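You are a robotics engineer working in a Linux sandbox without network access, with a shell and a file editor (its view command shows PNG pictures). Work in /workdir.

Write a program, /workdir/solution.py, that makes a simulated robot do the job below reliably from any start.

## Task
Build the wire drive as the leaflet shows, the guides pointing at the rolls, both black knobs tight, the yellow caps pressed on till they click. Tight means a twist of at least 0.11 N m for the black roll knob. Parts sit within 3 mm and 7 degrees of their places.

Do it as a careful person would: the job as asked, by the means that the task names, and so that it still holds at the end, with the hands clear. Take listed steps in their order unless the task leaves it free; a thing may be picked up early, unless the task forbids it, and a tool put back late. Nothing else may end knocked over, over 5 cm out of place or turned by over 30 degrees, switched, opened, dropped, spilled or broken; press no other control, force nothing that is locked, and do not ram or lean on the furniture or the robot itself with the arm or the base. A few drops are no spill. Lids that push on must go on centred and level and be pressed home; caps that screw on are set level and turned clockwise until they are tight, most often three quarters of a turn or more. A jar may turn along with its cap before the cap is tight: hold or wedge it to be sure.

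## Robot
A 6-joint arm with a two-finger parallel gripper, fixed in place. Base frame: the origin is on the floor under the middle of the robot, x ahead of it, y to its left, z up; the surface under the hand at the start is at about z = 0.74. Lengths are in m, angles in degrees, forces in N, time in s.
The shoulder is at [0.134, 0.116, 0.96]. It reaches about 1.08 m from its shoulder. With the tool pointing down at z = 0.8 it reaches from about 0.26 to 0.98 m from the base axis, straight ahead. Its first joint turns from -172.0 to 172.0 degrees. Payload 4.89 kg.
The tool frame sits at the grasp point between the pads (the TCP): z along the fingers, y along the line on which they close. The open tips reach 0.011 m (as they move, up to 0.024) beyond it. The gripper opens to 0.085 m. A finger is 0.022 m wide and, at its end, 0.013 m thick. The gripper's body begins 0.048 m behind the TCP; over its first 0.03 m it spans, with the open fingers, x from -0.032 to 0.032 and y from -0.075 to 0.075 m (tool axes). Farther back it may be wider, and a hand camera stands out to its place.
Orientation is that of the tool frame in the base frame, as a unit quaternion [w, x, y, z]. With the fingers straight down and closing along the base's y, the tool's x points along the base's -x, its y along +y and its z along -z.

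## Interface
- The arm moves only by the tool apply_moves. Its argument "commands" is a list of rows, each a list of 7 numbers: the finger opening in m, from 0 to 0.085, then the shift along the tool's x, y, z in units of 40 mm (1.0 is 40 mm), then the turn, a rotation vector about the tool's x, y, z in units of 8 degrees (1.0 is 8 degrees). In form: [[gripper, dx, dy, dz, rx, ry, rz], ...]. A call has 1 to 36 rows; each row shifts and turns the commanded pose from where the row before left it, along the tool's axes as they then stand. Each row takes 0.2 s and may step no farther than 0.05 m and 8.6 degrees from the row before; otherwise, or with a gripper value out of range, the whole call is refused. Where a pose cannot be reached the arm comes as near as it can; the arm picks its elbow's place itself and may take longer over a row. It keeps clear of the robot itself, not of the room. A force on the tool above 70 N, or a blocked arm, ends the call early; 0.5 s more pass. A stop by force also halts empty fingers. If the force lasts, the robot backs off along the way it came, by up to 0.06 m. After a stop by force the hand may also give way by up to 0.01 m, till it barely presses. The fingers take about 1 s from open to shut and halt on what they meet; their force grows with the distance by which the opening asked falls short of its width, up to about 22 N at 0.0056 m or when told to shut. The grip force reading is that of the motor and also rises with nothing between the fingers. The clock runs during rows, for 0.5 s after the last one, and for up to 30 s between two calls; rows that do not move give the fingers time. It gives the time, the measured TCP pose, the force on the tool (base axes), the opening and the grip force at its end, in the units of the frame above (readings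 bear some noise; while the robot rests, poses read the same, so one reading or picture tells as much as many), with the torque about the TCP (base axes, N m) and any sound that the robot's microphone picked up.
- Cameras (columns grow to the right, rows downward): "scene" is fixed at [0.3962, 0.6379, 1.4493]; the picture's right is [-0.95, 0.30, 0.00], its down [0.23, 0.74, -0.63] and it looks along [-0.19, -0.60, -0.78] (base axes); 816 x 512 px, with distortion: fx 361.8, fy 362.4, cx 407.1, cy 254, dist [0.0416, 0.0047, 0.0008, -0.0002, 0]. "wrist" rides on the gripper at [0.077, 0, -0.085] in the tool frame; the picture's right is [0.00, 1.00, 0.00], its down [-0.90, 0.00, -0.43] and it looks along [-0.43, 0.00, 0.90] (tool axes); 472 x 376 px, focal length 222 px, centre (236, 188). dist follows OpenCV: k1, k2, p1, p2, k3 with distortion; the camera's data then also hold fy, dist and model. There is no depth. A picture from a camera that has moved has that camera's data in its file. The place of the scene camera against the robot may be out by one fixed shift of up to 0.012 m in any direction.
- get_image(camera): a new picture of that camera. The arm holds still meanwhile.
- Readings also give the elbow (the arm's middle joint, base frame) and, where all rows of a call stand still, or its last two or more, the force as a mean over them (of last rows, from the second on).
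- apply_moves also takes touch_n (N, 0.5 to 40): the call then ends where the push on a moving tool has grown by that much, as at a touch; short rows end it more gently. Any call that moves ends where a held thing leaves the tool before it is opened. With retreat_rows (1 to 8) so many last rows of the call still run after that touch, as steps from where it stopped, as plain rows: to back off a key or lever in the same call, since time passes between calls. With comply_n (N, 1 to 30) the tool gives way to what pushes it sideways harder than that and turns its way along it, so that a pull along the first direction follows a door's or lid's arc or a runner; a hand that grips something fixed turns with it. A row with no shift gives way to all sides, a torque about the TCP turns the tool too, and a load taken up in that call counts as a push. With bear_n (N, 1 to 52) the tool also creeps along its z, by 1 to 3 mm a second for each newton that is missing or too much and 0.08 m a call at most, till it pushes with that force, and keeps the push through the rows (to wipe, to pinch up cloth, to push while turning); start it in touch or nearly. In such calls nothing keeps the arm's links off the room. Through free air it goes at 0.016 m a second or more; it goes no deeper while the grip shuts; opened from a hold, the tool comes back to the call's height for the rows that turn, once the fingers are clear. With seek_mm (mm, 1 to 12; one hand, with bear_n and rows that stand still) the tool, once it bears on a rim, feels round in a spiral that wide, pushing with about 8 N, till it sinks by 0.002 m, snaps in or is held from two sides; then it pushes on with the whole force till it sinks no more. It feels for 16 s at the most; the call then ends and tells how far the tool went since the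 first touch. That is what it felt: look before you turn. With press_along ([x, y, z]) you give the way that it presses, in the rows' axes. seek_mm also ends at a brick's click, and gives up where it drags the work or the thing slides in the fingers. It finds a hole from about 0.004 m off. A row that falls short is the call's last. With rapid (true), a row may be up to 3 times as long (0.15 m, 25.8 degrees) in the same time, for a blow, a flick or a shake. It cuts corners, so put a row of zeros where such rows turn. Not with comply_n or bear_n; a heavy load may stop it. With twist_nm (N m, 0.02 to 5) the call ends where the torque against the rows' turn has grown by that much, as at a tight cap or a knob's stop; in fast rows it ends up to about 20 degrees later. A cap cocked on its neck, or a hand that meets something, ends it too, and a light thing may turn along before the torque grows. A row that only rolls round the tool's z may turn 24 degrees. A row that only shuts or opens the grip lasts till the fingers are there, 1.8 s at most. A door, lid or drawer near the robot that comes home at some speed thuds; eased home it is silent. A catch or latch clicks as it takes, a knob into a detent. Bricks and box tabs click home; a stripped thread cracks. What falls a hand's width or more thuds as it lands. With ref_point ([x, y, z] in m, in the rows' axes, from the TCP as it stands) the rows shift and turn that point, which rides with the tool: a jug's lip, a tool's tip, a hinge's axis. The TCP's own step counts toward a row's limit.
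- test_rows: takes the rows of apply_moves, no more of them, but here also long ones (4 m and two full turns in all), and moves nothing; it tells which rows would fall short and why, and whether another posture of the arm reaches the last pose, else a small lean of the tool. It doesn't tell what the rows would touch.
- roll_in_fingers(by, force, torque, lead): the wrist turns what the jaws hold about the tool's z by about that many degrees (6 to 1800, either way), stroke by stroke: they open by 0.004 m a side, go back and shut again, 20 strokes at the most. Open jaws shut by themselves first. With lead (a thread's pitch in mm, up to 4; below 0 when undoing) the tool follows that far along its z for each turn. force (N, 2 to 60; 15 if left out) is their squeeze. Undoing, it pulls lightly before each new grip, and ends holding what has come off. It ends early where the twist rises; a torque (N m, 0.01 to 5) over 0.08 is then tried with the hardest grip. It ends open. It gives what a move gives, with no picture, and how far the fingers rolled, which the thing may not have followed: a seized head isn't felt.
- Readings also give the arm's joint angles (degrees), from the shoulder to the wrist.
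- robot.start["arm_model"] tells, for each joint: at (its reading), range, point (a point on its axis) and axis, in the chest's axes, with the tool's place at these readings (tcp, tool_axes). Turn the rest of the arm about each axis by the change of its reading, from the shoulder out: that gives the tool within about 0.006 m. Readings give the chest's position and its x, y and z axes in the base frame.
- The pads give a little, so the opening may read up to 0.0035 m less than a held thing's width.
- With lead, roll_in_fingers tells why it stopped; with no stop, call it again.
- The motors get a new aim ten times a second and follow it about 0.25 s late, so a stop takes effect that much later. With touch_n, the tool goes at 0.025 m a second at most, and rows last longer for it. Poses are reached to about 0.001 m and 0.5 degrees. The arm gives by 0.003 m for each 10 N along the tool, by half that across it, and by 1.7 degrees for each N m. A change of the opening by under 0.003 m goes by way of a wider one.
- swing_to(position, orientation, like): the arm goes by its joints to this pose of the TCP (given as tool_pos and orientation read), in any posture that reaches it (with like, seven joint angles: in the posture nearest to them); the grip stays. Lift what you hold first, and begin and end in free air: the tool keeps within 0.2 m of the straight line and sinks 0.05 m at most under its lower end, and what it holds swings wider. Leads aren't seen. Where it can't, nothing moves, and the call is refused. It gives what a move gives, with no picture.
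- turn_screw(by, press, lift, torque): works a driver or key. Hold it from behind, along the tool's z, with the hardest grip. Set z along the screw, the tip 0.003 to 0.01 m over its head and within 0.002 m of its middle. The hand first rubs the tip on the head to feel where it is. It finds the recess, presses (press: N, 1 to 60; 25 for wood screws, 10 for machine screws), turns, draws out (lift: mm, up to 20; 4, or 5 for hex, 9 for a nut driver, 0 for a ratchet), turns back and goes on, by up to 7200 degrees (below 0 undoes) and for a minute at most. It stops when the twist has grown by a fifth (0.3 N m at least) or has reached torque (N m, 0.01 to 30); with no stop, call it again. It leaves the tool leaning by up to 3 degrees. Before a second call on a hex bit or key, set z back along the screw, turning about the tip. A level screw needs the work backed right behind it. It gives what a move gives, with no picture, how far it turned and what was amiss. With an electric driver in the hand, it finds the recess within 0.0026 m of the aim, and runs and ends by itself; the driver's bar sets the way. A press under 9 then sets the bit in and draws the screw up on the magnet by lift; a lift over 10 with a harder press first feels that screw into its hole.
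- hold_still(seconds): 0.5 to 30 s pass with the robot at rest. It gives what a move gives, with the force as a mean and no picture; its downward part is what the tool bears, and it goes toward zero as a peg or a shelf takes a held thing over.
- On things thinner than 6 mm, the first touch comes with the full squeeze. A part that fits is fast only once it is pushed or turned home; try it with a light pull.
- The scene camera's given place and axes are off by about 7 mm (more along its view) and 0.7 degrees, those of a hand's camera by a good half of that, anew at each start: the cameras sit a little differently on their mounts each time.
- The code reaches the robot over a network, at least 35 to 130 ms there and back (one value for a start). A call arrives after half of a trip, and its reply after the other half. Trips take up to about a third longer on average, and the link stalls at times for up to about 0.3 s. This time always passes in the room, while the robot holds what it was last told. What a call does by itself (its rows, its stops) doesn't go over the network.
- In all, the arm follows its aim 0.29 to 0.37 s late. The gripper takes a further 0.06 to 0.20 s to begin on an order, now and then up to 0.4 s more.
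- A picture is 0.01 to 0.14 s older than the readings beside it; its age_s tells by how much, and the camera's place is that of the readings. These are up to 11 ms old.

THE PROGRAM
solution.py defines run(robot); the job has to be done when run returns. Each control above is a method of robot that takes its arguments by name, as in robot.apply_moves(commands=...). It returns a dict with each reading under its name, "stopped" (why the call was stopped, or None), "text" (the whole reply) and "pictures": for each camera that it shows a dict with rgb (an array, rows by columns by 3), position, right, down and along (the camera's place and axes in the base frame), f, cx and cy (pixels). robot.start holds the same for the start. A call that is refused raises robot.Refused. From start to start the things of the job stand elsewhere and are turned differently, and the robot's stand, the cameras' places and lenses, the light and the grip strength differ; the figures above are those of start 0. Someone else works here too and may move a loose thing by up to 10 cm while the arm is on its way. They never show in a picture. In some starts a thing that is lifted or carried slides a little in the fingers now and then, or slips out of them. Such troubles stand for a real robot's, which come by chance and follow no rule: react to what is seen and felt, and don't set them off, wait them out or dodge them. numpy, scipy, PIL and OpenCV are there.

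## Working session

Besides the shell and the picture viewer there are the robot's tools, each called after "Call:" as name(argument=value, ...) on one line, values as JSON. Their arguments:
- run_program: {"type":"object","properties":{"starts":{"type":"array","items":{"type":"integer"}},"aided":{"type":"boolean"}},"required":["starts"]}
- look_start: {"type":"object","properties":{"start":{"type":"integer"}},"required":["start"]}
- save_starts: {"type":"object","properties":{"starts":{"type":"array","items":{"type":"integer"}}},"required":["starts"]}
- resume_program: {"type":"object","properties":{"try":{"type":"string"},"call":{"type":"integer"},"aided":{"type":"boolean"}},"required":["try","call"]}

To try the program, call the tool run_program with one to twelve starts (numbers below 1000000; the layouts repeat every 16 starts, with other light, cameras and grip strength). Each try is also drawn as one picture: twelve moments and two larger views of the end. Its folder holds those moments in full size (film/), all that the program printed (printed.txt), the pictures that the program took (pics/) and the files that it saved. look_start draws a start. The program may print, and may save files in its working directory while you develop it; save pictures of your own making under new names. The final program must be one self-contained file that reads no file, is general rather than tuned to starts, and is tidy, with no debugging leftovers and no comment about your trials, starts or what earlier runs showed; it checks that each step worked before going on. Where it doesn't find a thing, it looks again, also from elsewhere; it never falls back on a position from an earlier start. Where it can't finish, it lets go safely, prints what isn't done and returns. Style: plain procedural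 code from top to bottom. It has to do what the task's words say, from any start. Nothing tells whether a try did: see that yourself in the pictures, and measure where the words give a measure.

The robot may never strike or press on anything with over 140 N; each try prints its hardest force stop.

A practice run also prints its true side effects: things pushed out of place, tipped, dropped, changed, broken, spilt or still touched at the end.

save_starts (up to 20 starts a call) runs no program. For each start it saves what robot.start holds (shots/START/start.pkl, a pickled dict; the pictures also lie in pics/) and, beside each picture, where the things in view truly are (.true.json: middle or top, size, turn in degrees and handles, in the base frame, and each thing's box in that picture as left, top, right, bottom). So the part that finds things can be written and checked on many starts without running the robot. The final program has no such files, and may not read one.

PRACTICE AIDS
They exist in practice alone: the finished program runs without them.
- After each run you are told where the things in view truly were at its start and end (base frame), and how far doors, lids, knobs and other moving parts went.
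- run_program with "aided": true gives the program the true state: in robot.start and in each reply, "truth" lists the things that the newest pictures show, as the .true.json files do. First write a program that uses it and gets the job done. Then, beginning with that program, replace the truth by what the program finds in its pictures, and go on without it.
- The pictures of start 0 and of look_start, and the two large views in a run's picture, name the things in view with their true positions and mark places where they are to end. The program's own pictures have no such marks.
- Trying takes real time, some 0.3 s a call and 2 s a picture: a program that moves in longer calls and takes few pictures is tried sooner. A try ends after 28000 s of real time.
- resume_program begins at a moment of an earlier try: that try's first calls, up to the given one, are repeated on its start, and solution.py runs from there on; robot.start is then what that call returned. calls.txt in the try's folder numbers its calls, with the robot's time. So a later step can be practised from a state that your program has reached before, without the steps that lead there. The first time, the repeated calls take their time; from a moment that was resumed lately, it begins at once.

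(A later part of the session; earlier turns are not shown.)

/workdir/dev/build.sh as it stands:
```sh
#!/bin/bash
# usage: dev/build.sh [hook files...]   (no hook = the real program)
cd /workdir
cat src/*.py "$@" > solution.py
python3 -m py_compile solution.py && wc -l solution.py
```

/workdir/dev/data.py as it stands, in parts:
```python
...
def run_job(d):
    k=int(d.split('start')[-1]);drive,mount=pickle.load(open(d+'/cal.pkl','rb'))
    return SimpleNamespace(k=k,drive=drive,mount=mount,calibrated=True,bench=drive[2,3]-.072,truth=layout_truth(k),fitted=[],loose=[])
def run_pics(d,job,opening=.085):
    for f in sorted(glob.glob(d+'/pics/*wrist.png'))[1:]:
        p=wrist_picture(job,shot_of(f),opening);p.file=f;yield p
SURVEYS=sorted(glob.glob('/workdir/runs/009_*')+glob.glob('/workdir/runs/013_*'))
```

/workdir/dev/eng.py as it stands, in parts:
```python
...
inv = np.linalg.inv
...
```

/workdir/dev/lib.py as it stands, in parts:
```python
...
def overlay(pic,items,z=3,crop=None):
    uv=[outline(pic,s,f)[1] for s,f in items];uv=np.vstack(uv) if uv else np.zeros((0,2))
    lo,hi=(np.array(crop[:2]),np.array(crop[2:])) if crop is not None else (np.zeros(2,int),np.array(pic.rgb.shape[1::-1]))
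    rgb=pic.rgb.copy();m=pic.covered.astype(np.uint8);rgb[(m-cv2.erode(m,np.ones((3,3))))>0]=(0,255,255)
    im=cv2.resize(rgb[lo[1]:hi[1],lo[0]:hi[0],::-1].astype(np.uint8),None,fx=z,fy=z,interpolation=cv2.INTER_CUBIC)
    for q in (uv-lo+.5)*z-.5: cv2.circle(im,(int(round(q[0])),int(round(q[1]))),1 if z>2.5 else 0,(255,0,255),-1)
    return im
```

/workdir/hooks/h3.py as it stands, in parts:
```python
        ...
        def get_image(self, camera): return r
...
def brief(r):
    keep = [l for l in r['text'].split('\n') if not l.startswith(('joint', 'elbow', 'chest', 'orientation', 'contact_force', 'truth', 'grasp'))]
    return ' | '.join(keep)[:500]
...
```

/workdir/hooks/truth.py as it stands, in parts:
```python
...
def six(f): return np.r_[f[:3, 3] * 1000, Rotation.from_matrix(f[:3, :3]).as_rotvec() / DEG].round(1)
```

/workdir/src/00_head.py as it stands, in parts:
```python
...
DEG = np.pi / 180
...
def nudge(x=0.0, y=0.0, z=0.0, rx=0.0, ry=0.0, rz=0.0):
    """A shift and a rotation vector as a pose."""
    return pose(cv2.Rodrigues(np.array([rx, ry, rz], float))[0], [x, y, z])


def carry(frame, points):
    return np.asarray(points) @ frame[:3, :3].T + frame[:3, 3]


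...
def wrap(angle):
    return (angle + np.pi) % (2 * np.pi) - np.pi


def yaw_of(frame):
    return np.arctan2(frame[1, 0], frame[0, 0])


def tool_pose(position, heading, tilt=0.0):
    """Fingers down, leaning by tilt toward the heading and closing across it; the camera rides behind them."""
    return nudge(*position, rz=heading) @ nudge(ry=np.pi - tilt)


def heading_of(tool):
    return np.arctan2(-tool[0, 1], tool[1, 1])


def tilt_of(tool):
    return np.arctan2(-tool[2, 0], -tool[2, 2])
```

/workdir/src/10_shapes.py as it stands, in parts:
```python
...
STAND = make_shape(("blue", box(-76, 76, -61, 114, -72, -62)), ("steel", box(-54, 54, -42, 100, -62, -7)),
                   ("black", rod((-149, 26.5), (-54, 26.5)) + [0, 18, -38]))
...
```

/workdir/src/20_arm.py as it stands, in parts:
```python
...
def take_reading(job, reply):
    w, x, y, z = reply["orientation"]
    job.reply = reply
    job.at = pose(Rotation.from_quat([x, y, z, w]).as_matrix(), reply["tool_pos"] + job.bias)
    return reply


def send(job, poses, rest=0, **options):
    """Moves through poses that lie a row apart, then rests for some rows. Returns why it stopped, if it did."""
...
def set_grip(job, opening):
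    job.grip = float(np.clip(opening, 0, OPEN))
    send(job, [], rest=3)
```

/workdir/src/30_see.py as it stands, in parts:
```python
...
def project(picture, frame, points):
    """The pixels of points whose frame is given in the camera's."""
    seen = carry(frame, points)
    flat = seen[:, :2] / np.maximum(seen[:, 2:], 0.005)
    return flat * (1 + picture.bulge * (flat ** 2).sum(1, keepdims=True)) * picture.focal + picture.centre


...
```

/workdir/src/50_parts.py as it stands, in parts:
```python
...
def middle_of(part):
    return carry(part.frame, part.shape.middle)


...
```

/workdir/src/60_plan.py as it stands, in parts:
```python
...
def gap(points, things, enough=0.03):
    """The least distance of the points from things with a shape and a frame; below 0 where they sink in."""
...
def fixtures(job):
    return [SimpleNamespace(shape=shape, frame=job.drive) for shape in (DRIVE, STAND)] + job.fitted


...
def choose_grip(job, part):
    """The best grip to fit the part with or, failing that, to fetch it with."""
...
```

```bash
cd /workdir && cat hooks/h3.py hooks/truth.py hooks/h4.py dev/data.py dev/lib.py dev/t8.py dev/t9.py dev/prof.py dev/t6.py; ls runs; ls runs/010_start0 | head; cat start0/pics/000_wrist.json
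```

```text
STEPS = [("block", (0, 18.5, 0), 0, 6.6), ("pinion", (0, -21.2, 0), 0, 21.3), ("gear", (-32, 0, 0), 0, 30.3), ("gear", (32, 0, 0), 0, 30.3),
         ("roll", (-32, 0, 9), 0, 21.3), ("roll", (32, 0, 9), 0, 21.3), ("blue guide", (-84, 18.5, 15.1), 0, 10), ("brass guide", (84, 18.5, 15.1), 180, 10),
         ("knob", (-32, 0, 21.9), 0, 8.4), ("knob", (32, 0, 21.9), 0, 8.4), ("red arm", (-16, 64.2, 9.7), 0, 25.1), ("green arm", (16, 64.2, 9.7), 0, 25.1),
         ("tensioner", (-70, 94.7, 17.6), -90, 10), ("tensioner", (70, 94.7, 17.6), -90, 10), ("cap", (-16, 64.2, 25.2), 0, 9.6), ("cap", (16, 64.2, 25.2), 0, 9.6)]
LOG = []
def shoot(job):
    r = job.robot.get_image(camera='wrist')
    class R: 
        def get_image(self, camera): return r
    robot, job.robot = job.robot, R()
    pic = snap(job); job.robot = robot
    pic.truth = true_parts(r.get('truth'))
    return pic
def refine(job, part, pic, reach=3):
    f0 = part.frame
    x, s = fit_edges(part.shape, [pic], lambda p, x: inv(p.camera) @ f0 @ nudge(x[0], x[1], rz=x[2]), [.002, .002, .05], reach=reach)
    part.frame = f0 @ nudge(x[0], x[1], rz=x[2])
    return (x * [1000, 1000, 1 / DEG]).round(1), round(s, 2)
def nearest(pic, name, f):
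    c = [p for p in pic.truth if p.name == name]
    return min(c, key=lambda p: norm(p.frame[:3, 3] - f[:3, 3])) if c else None
def state(job): 
    r = job.reply
    return f"F{np.round(r['contact_force'], 1)} T{np.round(r['wrist_torque'], 2)} op{r['opening']*1000:.1f} stop={str(r['stopped'])[:30]}"
def do_step(job, k):
    name, at, yaw, entry = STEPS[k]
    seat = job.drive @ nudge(*np.array(at) / 1000, rz=yaw * DEG)
    part = min((p for p in job.loose if p.name == name), key=lambda p: apart(p.frame, seat))
    g = choose_grip(job, part)
    for h in (0.11, 0.05):
        job.grip = g.opening
        if h > .1: travel(job, drawn_in(g.tool @ nudge(z=-h)))
        else: move(job, g.tool @ nudge(z=-h), rest=2)
        pic = shoot(job)
        t = nearest(pic, name, part.frame)
        if t is not None and apart(t.frame, part.frame) > .004: print('  moved', name); part.frame = t.frame
        if name not in ('blue guide', 'brass guide', 'tensioner'): part.frame[2, 3] = job.bench
        else: part.frame[2, 3] = job.bench + part.shape.corners[:, 2].max()
        refine(job, part, pic)
        g = choose_grip(job, part)
    settle(job, g.tool @ nudge(z=-0.03), within=0.001)
    move(job, g.tool, step=0.01, touch_n=8, rest=2)
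    set_grip(job, 0)
    pic = shoot(job)
    print('  gripped', g.final, six(inv(g.tool) @ job.at), state(job), *refine(job, part, pic))
    hold = inv(job.at) @ part.frame
    job.loose = [p for p in job.loose if p is not part]
    turns = ANY_WAY if len(GRIPS[name][0][2]) > 4 else (0, 180) if name == 'block' else (0,)
    opts = []
    for turn in turns:
        tool = seat @ nudge(rz=turn * DEG) @ inv(hold)
        if reachable(tool):
            opts.append((gap(carry(tool, hand_points(g.width, g.width + .008)), fixtures(job), 0.01) - .001 * abs(wrap(heading_of(tool) - yaw_of(job.drive) - np.pi / 2)), turn, tool))
    room, turn, tool = max(opts, key=lambda o: o[0])
    seat = seat @ nudge(rz=turn * DEG)
    tool = tool_pose(tool[:3, 3], heading_of(tool)); tool = nudge(*(seat[:3, 3] - (tool @ hold)[:3, 3])) @ tool
    travel(job, nudge(z=entry / 1000 + .006) @ tool)
    pic = shoot(job)
    x, s = fit_edges(part.shape, [pic], lambda p, x: inv(p.camera) @ p.tool @ hold @ nudge(*x), [.001] * 3 + [.02] * 3, reach=2)
    t = nearest(pic, name, job.at @ hold)
    print('  room', round(room * 1000, 1), 'in hand', six(nudge(*x)), round(s, 2), 'truth', None if t is None else (six(inv(job.at) @ t.frame) - six(hold))[:3], state(job))
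    settle(job, nudge(z=entry / 1000 + .003) @ tool)
    move(job, nudge(z=-.003) @ tool, step=0.005, touch_n=5)
    print('  touch', six(inv(seat) @ job.at @ hold), state(job))
    if (job.at @ hold)[2, 3] - seat[2, 3] > .0015 and name not in ('knob', 'cap'):
        send(job, [], rest=3, bear_n=10, seek_mm=3)
        print('  seek', six(inv(seat) @ job.at @ hold), state(job), job.reply['text'][:300])
    if name == 'knob':
        for i in range(6):
            r = take_reading(job, job.robot.roll_in_fingers(by=300, force=15, torque=0.16, lead=1.0)); job.aim = job.at
            t = [t for t in job.robot.get_image(camera='wrist')['truth'] if 'knob' in t['name'] and t['centre'][2] > .8]
            print('  roll', brief(r), [(k['centre'], k['yaw']) for k in t])
            if 'twist' in r['text'] and i > 1: break
        set_grip(job, 0)
        for tw in (.08, .12, .16, .2):
            send(job, [job.aim @ nudge(rz=2 * i * DEG) for i in range(1, 16)], twist_nm=tw)
            print('  twist', tw, round(heading_of(job.at) / DEG, 1), brief(job.reply))
            take_reading(job, job.robot.hold_still(seconds=.5)); print('     ', job.reply['wrist_torque'])
    if name == 'cap':
        for f in (4, 8, 12, 16, 22, 30):
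            send(job, [], rest=8, bear_n=f)
            print('  press', f, six(inv(seat) @ job.at @ hold), brief(job.reply))
        t = [t for t in job.robot.get_image(camera='wrist')['truth'] if 'cap' in t['name'] and t['centre'][2] > .8]
        print([(k['centre'], k['foot_top_z']) for k in t])
    set_grip(job, g.width + .008)
    move(job, nudge(z=.05) @ job.aim, step=0.02, rest=2)
    pic = shoot(job)
    t = nearest(pic, name, seat)
    part.frame = seat
    job.fitted.append(part)
    print('  result', None if t is None else (six(inv(job.drive) @ t.frame), t.tilt), 'clock', job.reply['clock'])
def brief(r):
    keep = [l for l in r['text'].split('\n') if not l.startswith(('joint', 'elbow', 'chest', 'orientation', 'contact_force', 'truth', 'grasp'))]
    return ' | '.join(keep)[:500]
def run(robot):
    np.set_printoptions(suppress=True, linewidth=200)
    job = start_job(robot)
    job.loose, job.fitted = true_parts(robot.start['truth']), []
    job.drive, job.mount = pickle.load(open('/workdir/runs/009_start0/cal.pkl', 'rb')); job.calibrated = True
    for k in (2, 4, 8, 10, 12, 14):
        do_step(job, k)
import pickle, time
NAMES = {"small pinion": "pinion", "guide block": "block", "blue inlet guide": "blue guide", "brass outlet guide": "brass guide", "large gear": "gear", "feed roll": "roll", "red pressure arm": "red arm", "green pressure arm": "green arm", "orange tensioner": "tensioner", "black roll knob": "knob", "yellow pivot cap": "cap"}
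def true_part(t):
    name = NAMES[t['name']]; c = np.array(t['centre'], float); yaw = t['yaw'] * DEG
    if 'guide' in name or name == 'tensioner': f = nudge(*c, rz=yaw + np.pi)
    elif 'arm' in name: f = nudge(*c, rz=yaw) @ nudge(-0.0307 if name[0] == 'g' else 0.0307, 0.0177, -0.0093)
    else: f = nudge(*c, rz=yaw) @ nudge(z=-t['size'][2] / 2)
    return SimpleNamespace(name=name, shape=SHAPES[name], frame=f, tilt=t.get('tilt', 0))
def true_parts(truth): return [true_part(t) for t in truth or [] if t['name'] in NAMES]
def six(f): return np.r_[f[:3, 3] * 1000, Rotation.from_matrix(f[:3, :3]).as_rotvec() / DEG].round(1)
def run(robot):
    np.set_printoptions(suppress=True, linewidth=200)
    job = start_job(robot)
    find_drive(job)
    print('drive', job.drive[:3, 3].round(4), round(yaw_of(job.drive)/DEG, 2), 'mount', (job.mount[:3, 3]*1000).round(1), 'clock', job.reply['clock'])
    for u, v, turn, dist, slant, tilt in [(-.39, .03, 0, .35, 8, 0), (-.13, .03, 0, .35, 8, 0), (.13, .03, 0, .35, 8, 0), (.39, .03, 0, .35, 8, 0),
                                          (.33, .22, 0, .33, 12, 0), (0, .22, 0, .33, 5, -5), (-.33, .22, 0, .33, 12, 0),
                                          (-.11, .03, -80, .28, 35, 15), (0, -.06, 0, .26, 30, 10), (.11, .03, 80, .28, 35, 15)]:
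        look_at(job, carry(job.drive, [u, v, -DRIVE_HEIGHT]), yaw_of(job.drive)+np.pi/2+turn*DEG, dist, slant*DEG, tilt*DEG)
    truth = robot.get_image(camera='scene')['truth']
    pickle.dump((job.drive, job.mount), open('cal.pkl', 'wb'))
exec(open('/workdir/dev/lib.py').read());exec(open('/workdir/hooks/truth.py').read())
cv2.setNumThreads(1)
EXTRA={7:[("orange tensioner",[.533,.657,.747],44),("red pressure arm",[.414,.715,.749],108),("blue inlet guide",[.516,.81,.747],-85),("brass outlet guide",[.651,.527,.747],112),("yellow pivot cap",[.717,.504,.747],0)],12:[("orange tensioner",[.848,.028,.747],-95)]}
def layout_truth(k):
    th={}
    for f in glob.glob(f'/workdir/shots/{k%16}/pics/*.true.json'):
        for t in json.load(open(f))['things']: th[tuple(t['centre'])]=t
    for n,c,y in EXTRA.get(k%16,[]): th.setdefault(tuple(c),dict(name=n,centre=c,yaw=y,size=[0,0,.014]))
    return true_parts(th.values())
def run_job(d):
    k=int(d.split('start')[-1]);drive,mount=pickle.load(open(d+'/cal.pkl','rb'))
    return SimpleNamespace(k=k,drive=drive,mount=mount,calibrated=True,bench=drive[2,3]-.072,truth=layout_truth(k),fitted=[],loose=[])
def run_pics(d,job,opening=.085):
    for f in sorted(glob.glob(d+'/pics/*wrist.png'))[1:]:
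        p=wrist_picture(job,shot_of(f),opening);p.file=f;yield p
SURVEYS=sorted(glob.glob('/workdir/runs/009_*')+glob.glob('/workdir/runs/013_*'))
import glob,json,pickle,sys,time,os
for _f in sorted(glob.glob('/workdir/src/*.py')): exec(compile(open(_f).read(),_f,'exec'))
np.set_printoptions(suppress=True,linewidth=170,precision=4)
def shot_of(path):
    c=json.load(open(path.replace('.png','.json')));c={k:(np.array(v) if isinstance(v,list) else v) for k,v in c.items()}
    c['rgb']=cv2.imread(path)[:,:,::-1].copy();return c
def overlay(pic,items,z=3,crop=None):
    uv=[outline(pic,s,f)[1] for s,f in items];uv=np.vstack(uv) if uv else np.zeros((0,2))
    lo,hi=(np.array(crop[:2]),np.array(crop[2:])) if crop is not None else (np.zeros(2,int),np.array(pic.rgb.shape[1::-1]))
    rgb=pic.rgb.copy();m=pic.covered.astype(np.uint8);rgb[(m-cv2.erode(m,np.ones((3,3))))>0]=(0,255,255)
    im=cv2.resize(rgb[lo[1]:hi[1],lo[0]:hi[0],::-1].astype(np.uint8),None,fx=z,fy=z,interpolation=cv2.INTER_CUBIC)
    for q in (uv-lo+.5)*z-.5: cv2.circle(im,(int(round(q[0])),int(round(q[1]))),1 if z>2.5 else 0,(255,0,255),-1)
    return im
exec(open('/workdir/dev/data.py').read())
rows=[];t0=time.process_time();n=0
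for d in SURVEYS[int(sys.argv[1])::2]:
    job=run_job(d)
    for pic in run_pics(d,job):
        n+=1
        for p in find_parts(job,pic):
            c=carry(p.frame,p.shape.middle)
            t=min(job.truth,key=lambda t:norm(carry(t.frame,t.shape.middle)-c))
            e=norm(carry(t.frame,t.shape.middle)-c);per=RESTS[t.name][0][2]
            dy=0 if per==1 else abs((yaw_of(p.frame)-yaw_of(t.frame))/DEG+per/2)%per-per/2 if 0 else abs(((yaw_of(p.frame)-yaw_of(t.frame))/DEG+per/2)%per-per/2)
            px=project(pic,inv(pic.camera),c[None])[0]
            rows.append(dict(k=job.k,file=pic.file,name=p.name,rest=p.upright,true=t.name if e<.03 else None,tid=[i for i,q in enumerate(job.truth) if q is t][0],e=e*1000,dy=dy,fill=p.fill,seen=p.seen,clutter=p.clutter,support=p.support,px=px,uv=carry(inv(job.drive),c)[:2],dist=norm(c-pic.camera[:3,3])))
print('cpu/pic',(time.process_time()-t0)/n)
pickle.dump(rows,open(f'v/det{sys.argv[1]}.pkl','wb'))
import pickle,numpy as np,collections,cv2
R=pickle.load(open('/workdir/v/det0.pkl','rb'))+pickle.load(open('/workdir/v/det1.pkl','rb'))
good=lambda r:r['true']==r['name'] and r['rest'] and r['e']<5 and r['dy']<12
ok=lambda r:r['seen']>.7 and r['fill']>.4 and r['clutter']<.3 and r['name']!='dog hole'
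print(len(R),'good',sum(map(good,R)),'accepted good',sum(good(r) and ok(r) for r in R),'accepted bad',sum(ok(r) and not good(r) for r in R))
for n in sorted({r['name'] for r in R}):
    g=[r for r in R if r['name']==n and good(r) and r['seen']>.9]
    if g: print(f"{n:12}",len(g),*[f"{k} {np.percentile([r[k] for r in g],q).round(2)}" for k,q in(('fill',[1,10,50]),('clutter',[50,90,99]),('support',[1,10,50]),('e',[50,95]),('dy',[50,95]))])
bad=[r for r in R if ok(r) and not good(r)]
tiles=[]
for r in bad[:70]:
    im=cv2.copyMakeBorder(cv2.imread(r['file']),40,40,40,40,0);x,y=np.clip(r['px'].astype(int),0,[471,375]);t=cv2.resize(im[y+5:y+75,x+5:x+75],(180,180),interpolation=cv2.INTER_CUBIC)
    for i,s in enumerate([f"{r['name']}{'' if r['rest'] else '*'}/{r['true']}",f"f{r['fill']:.2f} c{r['clutter']:.2f} s{r['support']:.2f} v{r['seen']:.1f}",f"e{r['e']:.0f} dy{r['dy']:.0f} d{r['dist']:.2f} {r['uv'][0]:.2f},{r['uv'][1]:.2f}"]):
        for c,w in((0,3),((255,255,255),1)): cv2.putText(t,s,(1,[11,163,176][i]),0,.38,c,w)
    tiles.append(t)
tiles+=[tiles[0]*0]*(-len(tiles)%10)
cv2.imwrite('/workdir/v/a.png',np.vstack([np.hstack(tiles[i:i+10]) for i in range(0,len(tiles),10)]))
c=collections.Counter((r['k'],r['tid']) for r in R if good(r) and ok(r));print('parts seen',len(c),'once only',sum(v==1 for v in c.values()))
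exec(open('/workdir/dev/data.py').read())
import cProfile,pstats
d=SURVEYS[3];job=run_job(d);pics=list(run_pics(d,job))[6:9]
cProfile.run('r=[find_parts(job,p) for p in pics]','/tmp/p');pstats.Stats('/tmp/p').sort_stats('tottime').print_stats(10)
print([len(x) for x in r])
exec(open('/workdir/dev/lib.py').read());exec(open('/workdir/hooks/truth.py').read())
D="0(.629,.02,-90) 1(.49,.52,-45) 2(.33,.54,-45) 3(.39,.58,-45) 4(.529,-.331,-90) 5(.325,.494,-45) 6(.40,.54,-45) 7(.44,.54,-45) 8(.60,-.431,-135) 9(.57,-.20,-135) 10(.34,.44,-45) 11(.42,.40,-45) 12(.71,.18,-90) 13(.33,.39,-45) 14(.50,0,-90) 15(.39,.31,-45)"
t0=time.time()
for e in D.split():
    k,r=e.split('(');x,y,a=map(float,r[:-1].split(','))
    th={}
    for f in glob.glob(f'shots/{k}/pics/*.true.json'):
        for t in json.load(open(f))['things']: th[tuple(t['centre'])]=t
    job=SimpleNamespace(drive=nudge(x,y,.812,rz=a*DEG),bench=.74,loose=true_parts(th.values()),fitted=[],aim=tool_pose([x,y,.9],(a+90)*DEG))
    out=[]
    for p in job.loose:
        g=choose_grip(job,p)
        if g is None or not g.final or g.merit<1.008:
            out.append(f"{p.name} uv{carry(inv(job.drive),p.frame[:3,3])[:2].round(2)} r{norm(p.frame[:2,3]-[.06,0]):.2f} "+('NONE' if g is None else f"{'F' if g.final else 'fetch'} t{tilt_of(g.tool)/DEG:.0f} m{(g.merit-g.final)*1000:.0f}"))
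    print(k,'; '.join(out))
print(time.time()-t0)
002_start1
003_start0
004_start0
005_start5
006_start5
007_start16
007_start21
008_start16
008_start5
009_start0
009_start4
009_start8
010_start0
011_start0
012_start0
013_start17
013_start18
013_start19
013_start22
013_start23
013_start25
013_start26
013_start27
013_start28
013_start29
013_start30
013_start31
calls.txt
film
film.png
pics
printed.txt
solution.py
{"position": [0.4372, -0.1325, 1.121], "right": [-0.0012, 1.0, 0.0003], "down": [0.903, 0.001, 0.4297], "along": [0.4297, 0.0008, -0.903], "f": 222.0, "cx": 236.0, "cy": 188.0, "age_s": 0.119}
```

View /workdir/start0/pics/000_scene.png

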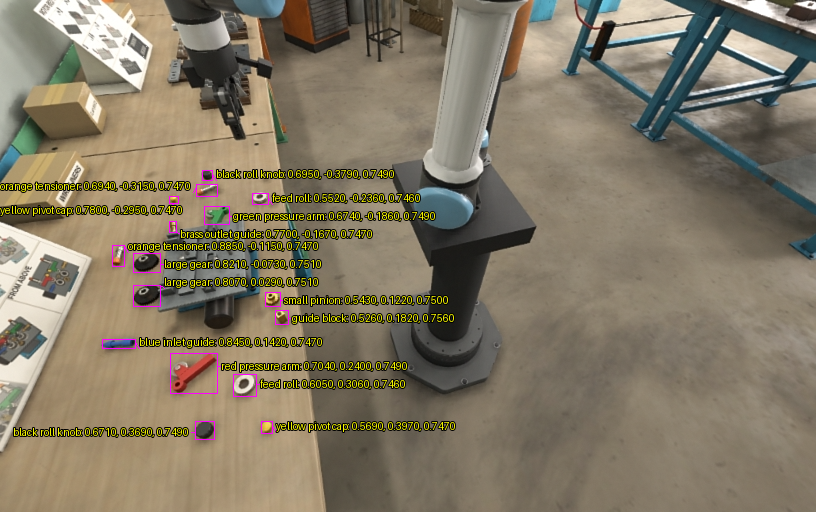

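```bash
cd /workdir && (OMP_NUM_THREADS=1 nohup python3 dev/t8.py 0 > v/t8_0.log 2>&1 &) ; (OMP_NUM_THREADS=1 nohup python3 dev/t8.py 1 > v/t8_1.log 2>&1 &)
python3 - <<'E'
s=open('/workdir/hooks/h3.py').read()
a=s.index("        for i in range(6):\n            r = take_reading(job, job.robot.roll_in")
b=s.index("    if name == 'cap':")
s=s[:a]+'''        for i in range(4):
            r = take_reading(job, job.robot.roll_in_fingers(by=1800, force=15, torque=0.16, lead=1.0)); job.aim = job.at
            t = [t for t in job.robot.get_image(camera='wrist')['truth'] if 'knob' in t['name'] and t['centre'][2] > .8]
            print('  roll', r['text'], {k: v for k, v in r.items() if k not in ('text', 'pictures', 'truth')}, [(k['centre'], k['yaw']) for k in t], six(inv(seat) @ job.at @ hold))
            if r['stopped']: break
        set_grip(job, 0)
        for tw in (.12, .16):
            send(job, [job.aim @ nudge(rz=1 * i * DEG) for i in range(1, 16)], twist_nm=tw)
            print('  twist', tw, round(heading_of(job.at) / DEG, 1), brief(job.reply))
            take_reading(job, job.robot.hold_still(seconds=.5)); print('     ', job.reply['wrist_torque'])
'''+s[b:]
s=s.replace("(2, 4, 8, 10, 12, 14)","(0, 2, 4, 8)")
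open('/workdir/hooks/h5.py','w').write(s)
E
dev/build.sh hooks/truth.py hooks/h5.py
```

```text
989 solution.py
```

Call:
run_program(starts=[0], aided=true)

```text
start 0: the program ran to its end; ended at 286 s after 82 calls; force stops 0; side effects: none; picture: runs/014_start0/film.png
truly, at the start (base frame, m): small pinion middle [0.543, 0.122, 0.75], turned -98.0 degrees; guide block middle [0.526, 0.182, 0.756], turned 26.0 degrees; blue inlet guide middle [0.845, 0.142, 0.747], turned 168.0 degrees; brass outlet guide middle [0.77, -0.167, 0.747], turned -81.0 degrees; large gear middle [0.807, 0.029, 0.751], turned -55.0 degrees; feed roll middle [0.605, 0.306, 0.746], turned -50.0 degrees; red pressure arm middle [0.704, 0.24, 0.749], turned 32.0 degrees; orange tensioner middle [0.694, -0.315, 0.747], turned 23.0 degrees; large gear middle [0.821, -0.073, 0.751], turned -70.0 degrees; feed roll middle [0.552, -0.236, 0.746], turned 30.0 degrees; green pressure arm middle [0.674, -0.186, 0.749], turned 70.0 degrees; orange tensioner middle [0.885, -0.115, 0.747], turned 88.0 degrees; black roll knob middle [0.671, 0.369, 0.749], turned 170.0 degrees; yellow pivot cap middle [0.569, 0.397, 0.747], turned 51.0 degrees; black roll knob middle [0.695, -0.379, 0.749], turned 150.0 degrees; yellow pivot cap middle [0.78, -0.295, 0.747], turned -38.0 degrees
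truly, at the end (base frame, m): small pinion middle [0.543, 0.122, 0.75], turned -98.0 degrees; guide block middle [0.648, 0.02, 0.828], turned 90.0 degrees; blue inlet guide middle [0.845, 0.142, 0.747], turned 168.0 degrees; brass outlet guide middle [0.77, -0.167, 0.747], turned -81.0 degrees; large gear middle [0.63, 0.052, 0.823], turned 117.0 degrees; feed roll middle [0.629, 0.051, 0.828], turned -75.0 degrees; red pressure arm middle [0.704, 0.24, 0.749], turned 32.0 degrees; orange tensioner middle [0.694, -0.315, 0.747], turned 23.0 degrees; large gear middle [0.821, -0.073, 0.751], turned -70.0 degrees; feed roll middle [0.552, -0.236, 0.746], turned 30.0 degrees; green pressure arm middle [0.674, -0.186, 0.749], turned 70.0 degrees; orange tensioner middle [0.885, -0.115, 0.747], turned 88.0 degrees; black roll knob middle [0.63, 0.052, 0.844], turned -164.0 degrees; yellow pivot cap middle [0.569, 0.397, 0.747], turned 51.0 degrees; leaflet middle [1.057, 0.077, 0.873], turned -95.0 degrees
0, 108.2, 129.1, 90.6, 151.8]
elbow: [0.2104, -0.0138, 1.3578]
chest position: [-0.0001, -0.0002, 0.96]
chest axes: [[1.0, 0.0, 0.0], [0.0, 1.0, 0.0], [0.0, 0.0, 1.0]]
fingers rolled: 900.0
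strokes: 6 {'stopped': None, 'clock': 240.6, 'tool_pos': [0.6299, 0.052, 0.8715], 'orientation': [0.007, 0.985, 0.174, 0.002], 'contact_force': [0.6, 0.5, -0.6], 'mean force': [-0.35, 0.16, 0.02], 'wrist_torque': [0.0, 0.01, 0.02], 'opening': 0.0379, 'grasp_force': 0.0, 'joint angles': [-8.0, 20.5, 0.0, 108.2, 129.1, 90.6, 151.8], 'elbow': [0.2104, -0.0138, 1.3578], 'chest position': [-0.0001, -0.0002, 0.96], 'chest axes': [[1.0, 0.0, 0.0], [0.0, 1.0, 0.0], [0.0, 0.0, 1.0]], 'fingers rolled': 900.0, 'strokes': 6} [([0.63, 0.052, 0.845], 73.0)] [  -0.8    0.4    3.     0.7    1.  -120.1]
  roll clock: 276.5
tool_pos: [0.6303, 0.0522, 0.8721]
orientation: [0.004, -0.141, 0.99, -0.006]
contact_force: [-0.4, 0.4, 0.4]
mean force: [0.0, 0.06, -0.03]
wrist_torque: [-0.02, 0.0, -0.01]
opening: 0.0379
grasp_force: 0.0
joint angles: [-8.1, 20.5, 0.0, 108.2, 129.2, 90.5, -24.3]
elbow: [0.2071, -0.016, 1.3552]
chest position: [-0.0001, -0.0002, 0.96]
chest axes: [[1.0, 0.0, 0.0], [0.0, 1.0, 0.0], [0.0, 0.0, 1.0]]
fingers rolled: 226.0
strokes: 4
stopped: the twist at the wrist rose to the torque asked for {'stopped': 'the twist at the wrist rose to the torque asked for', 'clock': 276.5, 'tool_pos': [0.6303, 0.0522, 0.8721], 'orientation': [0.004, -0.141, 0.99, -0.006], 'contact_force': [-0.4, 0.4, 0.4], 'mean force': [0.0, 0.06, -0.03], 'wrist_torque': [-0.02, 0.0, -0.01], 'opening': 0.0379, 'grasp_force': 0.0, 'joint angles': [-8.1, 20.5, 0.0, 108.2, 129.2, 90.5, -24.3], 'elbow': [0.2071, -0.016, 1.3552], 'chest position': [-0.0001, -0.0002, 0.96], 'chest axes': [[1.0, 0.0, 0.0], [0.0, 1.0, 0.0], [0.0, 0.0, 1.0]], 'fingers rolled': 226.0, 'strokes': 4} [([0.63, 0.052, 0.844], -162.0)] [-0.8  0.4  3.6  0.8  0.4 56.1]
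  twist 0.12 15.6 clock: 279.2 | tool_pos: [0.6303, 0.0522, 0.8722] | wrist_torque: [-0.03, -0.01, -0.19] | opening: 0.0252 | stopped in row 3: the torque grew by the amount asked; the commanded pose is now the measured one
      [0.01, -0.04, -0.21]
  twist 0.16 14.7 clock: 281.6 | tool_pos: [0.6303, 0.0522, 0.8722] | wrist_torque: [0.0, 0.01, -0.19] | opening: 0.0252 | stopped in row 3: the torque grew by the amount asked; the commanded pose is now the measured one
      [0.01, 0.01, -0.21]
  result (array([-32.5,   1.5,  22.4,   0. ,   0. , -74.3]), 0) clock 285.9
```

```bash
cd /workdir && grep -v -E "^(joint|elbow|chest|orient|contact|mean|wrist|opening|grasp)" runs/014_start0/printed.txt | cut -c1-260; grep -n roll_in runs/014_start0/calls.txt | cut -c1-250; cat v/t8_*.log
```

```text
  gripped True [ 1.1  0.7 -0.3  0.1  0.   0.3] F[0.8 0.  1.5] T[ 0.02 -0.03 -0.01] op13.9 stop=None [ 0.1  0.5 -0.2] 0.57
  room 4.1 in hand [-0.2  0.  -0.1 -0.   0.8 -0. ] 0.65 truth [-0.3 -0.9  0.4] F[ 0.5 -0.4 -0.9] T[0.02 0.04 0.02] op13.9 stop=None
  touch [-0.  -0.5  6.9 -0.3 -0.3  0.2] F[-0.8  0.7  0.9] T[0.04 0.03 0.05] op13.9 stop=stopped in row 3: the force on
  seek [ 0.9  0.  -0.5  0.1  0.1  0.2] F[-0.2  0.5  1.2] T[ 0.    0.   -0.01] op13.9 stop=stopped in row 3: it sank and  clock: 22.7
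tool_pos: [0.6485, 0.0197, 0.8487]
  result (array([ -0.3,  19.3,  -0.6,   0. ,   0. , 179.7]), 0) clock 25.9
  gripped True [-0.3 -1.7 -0.9 -0.1  0.  -0.1] F[ 0.  -0.3  0.3] T[0.   0.03 0.03] op17.8 stop=None [-0.8  1.5  0.4] 0.44
  room 3.8 in hand [ 0.3  0.2  0.9 -0.4  0.5  0. ] 0.45 truth [-0.6  0.6  0. ] F[-0.5 -0.3 -1.8] T[0.   0.   0.01] op17.8 stop=None
  touch [-0.5 -0.1 -0.2  0.   0.3  0. ] F[-0.2 -0.8  0.9] T[-0.04 -0.01  0.01] op17.0 stop=stopped in row 8: the force on
  result (array([ -32.5,    1.5,   -0.1,   -0. ,   -0. , -153.3]), 0) clock 55.6
  gripped True [ 0.2  1.2 -0.5  0.1  0.2 -0.1] F[-0.2  0.2 -0.2] T[0.02 0.01 0.01] op36.2 stop=None [-0.2  0.7  0. ] 0.5
  room 1.4 in hand [-0.4  0.2  0.7  0.4 -0.1  0. ] 0.7 truth [0.1 1.7 0.1] F[-0.1  0.8 -0.2] T[ 0.03  0.01 -0.02] op36.2 stop=None
  touch [ 1.3  0.  11.6  0.   0.  -0.3] F[-0.8 -0.9 -0.4] T[-0.01  0.01  0.02] op36.0 stop=stopped in row 5: the force on
  seek [ 0.7 -0.8 -0.3  0.8  0.3 -0.2] F[ 1.8  0.8 -0.9] T[-0.02 -0.03 -0.03] op35.6 stop=stopped in row 3: it sank and  clock: 84.9
tool_pos: [0.6289, 0.0513, 0.8468]
  result (array([-31.5,   0.5,   9.9,   0. ,   0. ,  14.7]), 0) clock 88.2
  gripped True [-0.6 -0.9 -0.5  0.2  0.3  0.1] F[-0.3  0.   0.3] T[ 0.01 -0.02  0.  ] op25.1 stop=None [0.8 0.8 0.1] 0.49
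  room 9.2 in hand [ 0.1 -0.1  0.2 -0.1 -0.1  0. ] 0.44 truth [-0.4  1.4 -0.6] F[-0.2  0.6 -0.1] T[-0.03 -0.02 -0.01] op25.1 stop=None
  touch [-0.5 -0.1  6.6  0.2  0.3  0. ] F[-0.1 -0.3 -0.4] T[-0.06  0.06  0.01] op25.1 stop=stopped in row 3: the force on
  roll clock: 177.2
tool_pos: [0.6296, 0.0519, 0.8729]
fingers rolled: 1020.0
strokes: 7 {'stopped': None, 'clock': 177.2, 'tool_pos': [0.6296, 0.0519, 0.8729], 'orientation': [0.0, 0.985, 0.174, 0.002], 'contact_force': [0.0, -0.7, 0.2], 'mean force': [-0.17, 0.08, -0.03], 'wrist_torque': [-0.02, 0.0, 0.0], 'opening': 0.0379, 'grasp_fo
  roll clock: 240.6
tool_pos: [0.6299, 0.052, 0.8715]
fingers rolled: 900.0
strokes: 6 {'stopped': None, 'clock': 240.6, 'tool_pos': [0.6299, 0.052, 0.8715], 'orientation': [0.007, 0.985, 0.174, 0.002], 'contact_force': [0.6, 0.5, -0.6], 'mean force': [-0.35, 0.16, 0.02], 'wrist_torque': [0.0, 0.01, 0.02], 'opening': 0.0379, 'grasp_fo
  roll clock: 276.5
tool_pos: [0.6303, 0.0522, 0.8721]
fingers rolled: 226.0
strokes: 4
stopped: the twist at the wrist rose to the torque asked for {'stopped': 'the twist at the wrist rose to the torque asked for', 'clock': 276.5, 'tool_pos': [0.6303, 0.0522, 0.8721], 'orientation': [0.004, -0.141, 0.99, -0.006], 'contact_force': [-0.4, 0.4, 0.4
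  twist 0.12 15.6 clock: 279.2 | tool_pos: [0.6303, 0.0522, 0.8722] | wrist_torque: [-0.03, -0.01, -0.19] | opening: 0.0252 | stopped in row 3: the torque grew by the amount asked; the commanded pose is now the measured one
      [0.01, -0.04, -0.21]
  twist 0.16 14.7 clock: 281.6 | tool_pos: [0.6303, 0.0522, 0.8722] | wrist_torque: [0.0, 0.01, -0.19] | opening: 0.0252 | stopped in row 3: the torque grew by the amount asked; the commanded pose is now the measured one
      [0.01, 0.01, -0.21]
  result (array([-32.5,   1.5,  22.4,   0. ,   0. , -74.3]), 0) clock 285.9
69:69 177.2 s roll_in_fingers
71:71 240.6 s roll_in_fingers
73:73 276.5 s roll_in_fingers
```

```bash
cd /workdir
sleep 200; cat v/t8_*.log; ps aux | grep t8.py | head -3
```

```text
agent     3055  0.0  0.0   4320  2656 ?        S    09:00   0:00 grep t8.py
```

```bash
cd /workdir && cat > dev/t11.py <<'E'
exec(open('/workdir/dev/data.py').read())
for d in sorted(SURVEYS,key=lambda d:int(d.split('start')[-1])%16):
    job=run_job(d);job.loose=job.truth;job.aim=tool_pose([*job.drive[:2,3],.9],yaw_of(job.drive)+np.pi/2)
    out=[]
    for p in job.loose:
        c=carry(p.frame,p.shape.corners)
        up=min(gap(c+[0,0,h],fixtures(job),.03) for h in np.arange(0,.09,.005))
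        near=min(gap(c,[o],.06) for o in job.loose if o is not p)
        r=norm(p.frame[:2,3]-[.06,0])
        if up<.028 or r>.9 or near<.012:
            g=choose_grip(job,p)
            out.append(f"   {p.name} uv{(carry(inv(job.drive),middle_of(p))[:2]*1000).round()} yaw{wrap(yaw_of(p.frame)-yaw_of(job.drive))/DEG:.0f} r{r:.2f} up{up*1000:.0f} near{near*1000:.0f} "+('NONE' if g is None else f"{'F' if g.final else 'fetch'} t{tilt_of(g.tool)/DEG:.0f} m{(g.merit-g.final)*1000:.0f}"))
    print(job.k%16,job.drive[:2,3].round(3),round(yaw_of(job.drive)/DEG,1));print('\n'.join(out))
E
OMP_NUM_THREADS=1 python3 dev/t11.py; cat v/t8_*.log
```

```text
0 [0.629 0.02 ] -89.7
   pinion uv[-103.  -85.] yaw-8 r0.50 up16 near40 F t0 m18
1 [0.502 0.53 ] -45.2
   gear uv[-197.    5.] yaw-142 r0.74 up24 near35 F t0 m18
   roll uv[-483.   31.] yaw116 r0.90 up30 near60 F t0 m19
   gear uv[146. -12.] yaw173 r0.68 up11 near60 F t0 m17
   green arm uv[330. 183.] yaw-8 r0.92 up30 near60 fetch t0 m15
2 [0.325 0.567] -45.3
   pinion uv[-162.   -3.] yaw139 r0.70 up-1 near60 fetch t10 m7
   gear uv[-215.  254.] yaw146 r0.94 up30 near60 fetch t10 m17
3 [0.396 0.565] -45.1
   pinion uv[-504.  -15.] yaw-21 r0.91 up30 near60 F t0 m19
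   gear uv[-474.   90.] yaw-15 r0.97 up30 near60 fetch t20 m15
4 [ 0.529 -0.331] -89.9
   pinion uv[-76. -82.] yaw139 r0.46 up7 near60 F t0 m17
   brass guide uv[126. 103.] yaw-0 r0.73 up-3 near60 fetch t0 m5
   gear uv[161. -64.] yaw-118 r0.64 up26 near60 F t0 m18
   green arm uv[410. 274.] yaw93 r1.02 up30 near43 NONE
   tensioner uv[327. 230.] yaw-110 r0.96 up30 near43 fetch t20 m15
6 [0.396 0.565] -45.1
   block uv[-125.  142.] yaw177 r0.83 up19 near29 F t0 m4
   gear uv[-266.  182.] yaw-131 r0.92 up30 near37 fetch t10 m17
   red arm uv[-13. 175.] yaw106 r0.86 up15 near60 F t0 m7
   green arm uv[171. -60.] yaw126 r0.54 up21 near60 F t0 m9
   cap uv[-322.  124.] yaw-82 r0.90 up30 near48 F t0 m19
7 [0.431 0.529] -45.0
   blue guide uv[-138.  259.] yaw140 r0.93 up30 near60 F t0 m17
   gear uv[-124.  -81.] yaw91 r0.60 up9 near60 F t0 m18
   red arm uv[-143.  119.] yaw153 r0.81 up-1 near60 fetch t0 m10
   gear uv[156. -23.] yaw-107 r0.62 up21 near39 F t0 m17
   tensioner uv[148.  56.] yaw159 r0.69 up10 near39 F t0 m14
   tensioner uv[-18. 163.] yaw-91 r0.81 up20 near60 F t0 m19
8 [ 0.6   -0.431] -135.2
   pinion uv[-84. 202.] yaw68 r0.90 up30 near60 F t0 m19
   brass guide uv[286. 282.] yaw-164 r0.99 up30 near60 fetch t20 m7
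   gear uv[-305.  211.] yaw119 r0.98 up30 near60 fetch t20 m15
   red arm uv[-122.  -67.] yaw14 r0.67 up-3 near60 F t0 m7
   tensioner uv[144.  65.] yaw3 r0.75 up5 near42 fetch t0 m14
   green arm uv[170. -31.] yaw124 r0.63 up22 near58 fetch t0 m14
9 [ 0.565 -0.185] -135.1
   pinion uv[-123.  -49.] yaw-13 r0.56 up-1 near60 fetch t20 m9
   brass guide uv[ 60. 168.] yaw48 r0.68 up27 near60 fetch t0 m11
   red arm uv[-188.  111.] yaw137 r0.76 up25 near22 F t0 m17
   tensioner uv[131. -81.] yaw-96 r0.42 up17 near60 fetch t0 m15
   cap uv[-457.  117.] yaw105 r0.91 up30 near60 fetch t10 m17
10 [0.362 0.46 ] -44.8
   pinion uv[-147.  -77.] yaw31 r0.53 up24 near37 F t0 m18
   gear uv[157. -41.] yaw60 r0.50 up22 near33 F t0 m18
   green arm uv[142. 132.] yaw-83 r0.70 up16 near43 fetch t-20 m10
11 [0.432 0.388] -44.5
   block uv[-163.  -13.] yaw151 r0.55 up4 near42 NONE
   gear uv[-125.  -80.] yaw-69 r0.48 up9 near34 F t0 m18
   green arm uv[157.  10.] yaw-69 r0.60 up15 near39 F t0 m9
12 [0.731 0.17 ] -90.0
   pinion uv[-177.   13.] yaw106 r0.77 up14 near60 F t0 m16
   gear uv[-300.  110.] yaw115 r0.91 up30 near60 F t0 m19
   tensioner uv[142. 117.] yaw175 r0.79 up4 near33 F t0 m15
   knob uv[-450.   63.] yaw-70 r0.96 up30 near60 fetch t20 m15
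13 [0.326 0.425] -45.1
   pinion uv[-149.  -51.] yaw-148 r0.51 up25 near60 F t0 m15
14 [0.529 0.02 ] -90.3
   pinion uv[-105.  -67.] yaw58 r0.42 up6 near60 F t0 m6
   gear uv[145. -21.] yaw-127 r0.46 up10 near55 F t0 m16
   tensioner uv[166.  82.] yaw22 r0.57 up28 near27 F t0 m3
15 [0.396 0.355] -45.0
   pinion uv[ 11. -82.] yaw59 r0.41 up7 near60 F t0 m16
   gear uv[-152.  -36.] yaw-6 r0.48 up2 near60 F t0 m12
```

```bash
cd /workdir && cat v/t8_*.log; ps aux | grep t8.py | head -2; cat > dev/t12.py <<'E'
exec(open('/workdir/dev/data.py').read())
d=[d for d in SURVEYS if d.endswith('start27')][0];job=run_job(d)
pics=list(run_pics(d,job))
p=[p for p in job.truth if p.name=='block'][0]
tiles=[]
for pic in pics:
    px=project(pic,inv(pic.camera),middle_of(p)[None])[0]
    if 60<px[0]<410 and 50<px[1]<320:
        x,y=px.astype(int)
        tiles.append(overlay(pic,[(p.shape,inv(pic.camera)@p.frame),(STAND,inv(pic.camera)@job.drive)],z=3,crop=(x-60,y-50,x+60,y+50)))
tiles+=[tiles[0]*0]*(-len(tiles)%4)
cv2.imwrite('v/b.png',np.vstack([np.hstack(tiles[i:i+4]) for i in range(0,len(tiles),4)]))
E
python3 dev/t12.py
```

```text
(no output)
```

View /workdir/v/b.png

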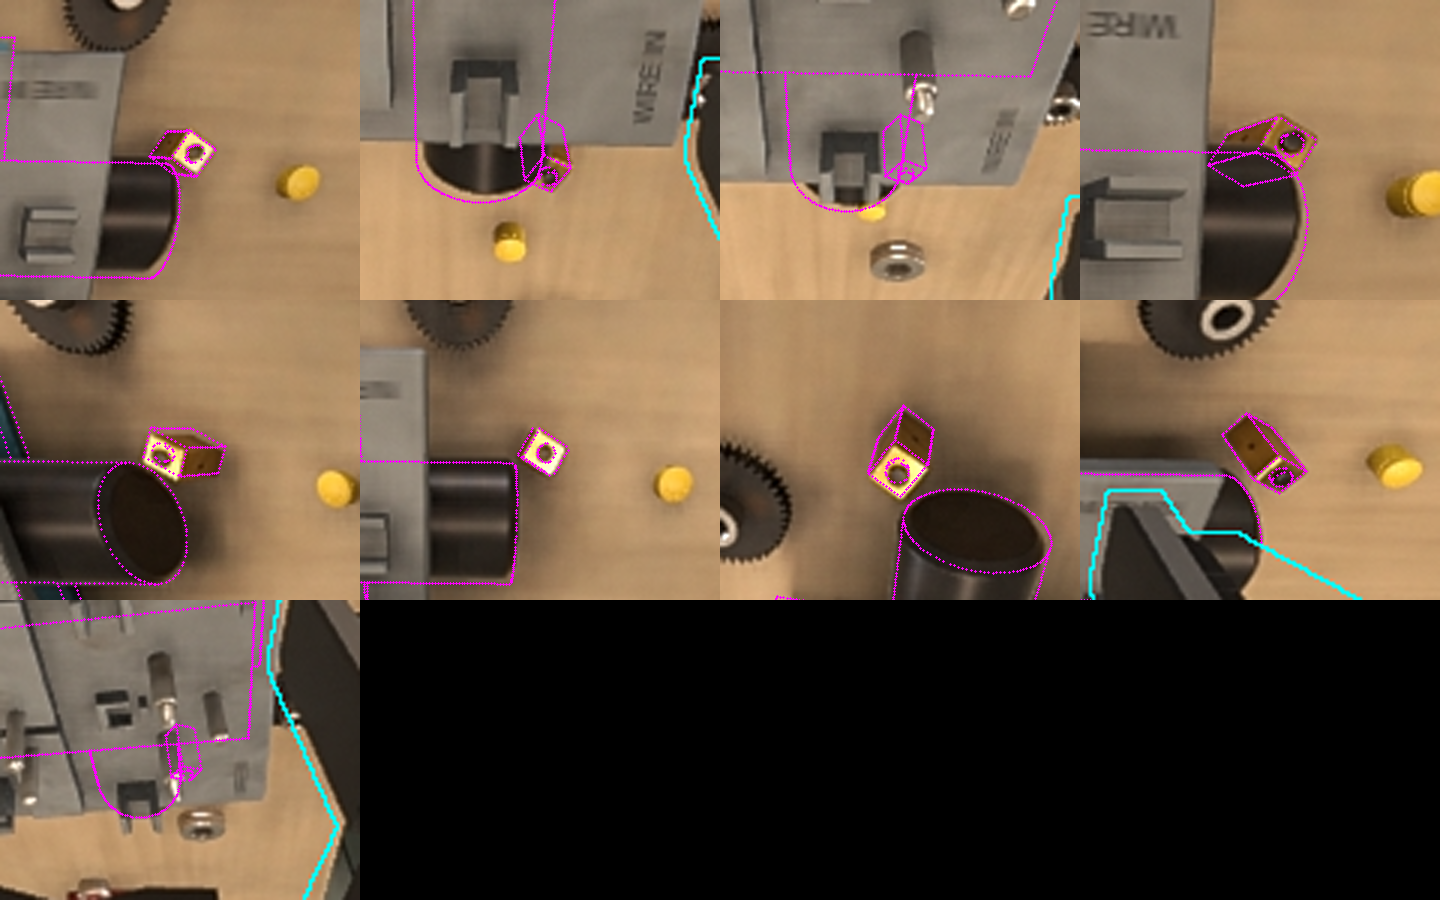

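```bash
cd /workdir && cat v/t8_*.log; ls runs/014_start0/pics | head -8; df -h /workdir | tail -1; python3 dev/t9.py
```

```text
000_scene.json
000_scene.png
000_wrist.json
000_wrist.png
002_wrist.json
002_wrist.png
005_wrist.json
005_wrist.png
/dev/vda        252G  1.7G   80G   3% /
2144 good 1210 accepted good 1075 accepted bad 170
block        48 fill [0.08 0.48 0.67] clutter [0.   0.   0.09] support [0.47 0.55 0.69] e [1.29 2.34] dy [2.94 8.2 ]
blue guide   79 fill [0.81 0.88 0.94] clutter [0.04 0.11 0.16] support [0.45 0.52 0.64] e [1.15 2.55] dy [0.51 1.41]
brass guide  77 fill [0.27 0.48 0.72] clutter [0.   0.   0.03] support [0.41 0.5  0.62] e [1.67 2.93] dy [0.59 2.44]
cap          140 fill [0.52 0.71 0.82] clutter [0.   0.   0.02] support [0.51 0.58 0.67] e [1.53 3.21] dy [0. 0.]
gear         133 fill [0.43 0.58 0.72] clutter [0.   0.   0.01] support [0.44 0.53 0.65] e [1.4  3.14] dy [0. 0.]
green arm    76 fill [0.71 0.78 0.85] clutter [0.   0.03 0.07] support [0.47 0.56 0.64] e [1.38 2.46] dy [0.35 1.09]
knob         107 fill [0.56 0.68 0.79] clutter [0.   0.   0.06] support [0.54 0.59 0.67] e [1.31 3.22] dy [0. 0.]
pinion       44 fill [0.74 0.78 0.83] clutter [0.   0.02 0.08] support [0.43 0.47 0.55] e [1.22 2.2 ] dy [0. 0.]
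red arm      70 fill [0.72 0.78 0.85] clutter [0.01 0.05 0.11] support [0.47 0.54 0.65] e [0.98 2.65] dy [0.25 1.04]
roll         105 fill [0.17 0.24 0.52] clutter [0.   0.   0.07] support [0.45 0.56 0.73] e [1.29 3.19] dy [0. 0.]
tensioner    124 fill [0.24 0.46 0.64] clutter [0.   0.02 0.04] support [0.31 0.39 0.5 ] e [1.67 3.74] dy [1.45 5.87]
parts seen 230 once only 19
```

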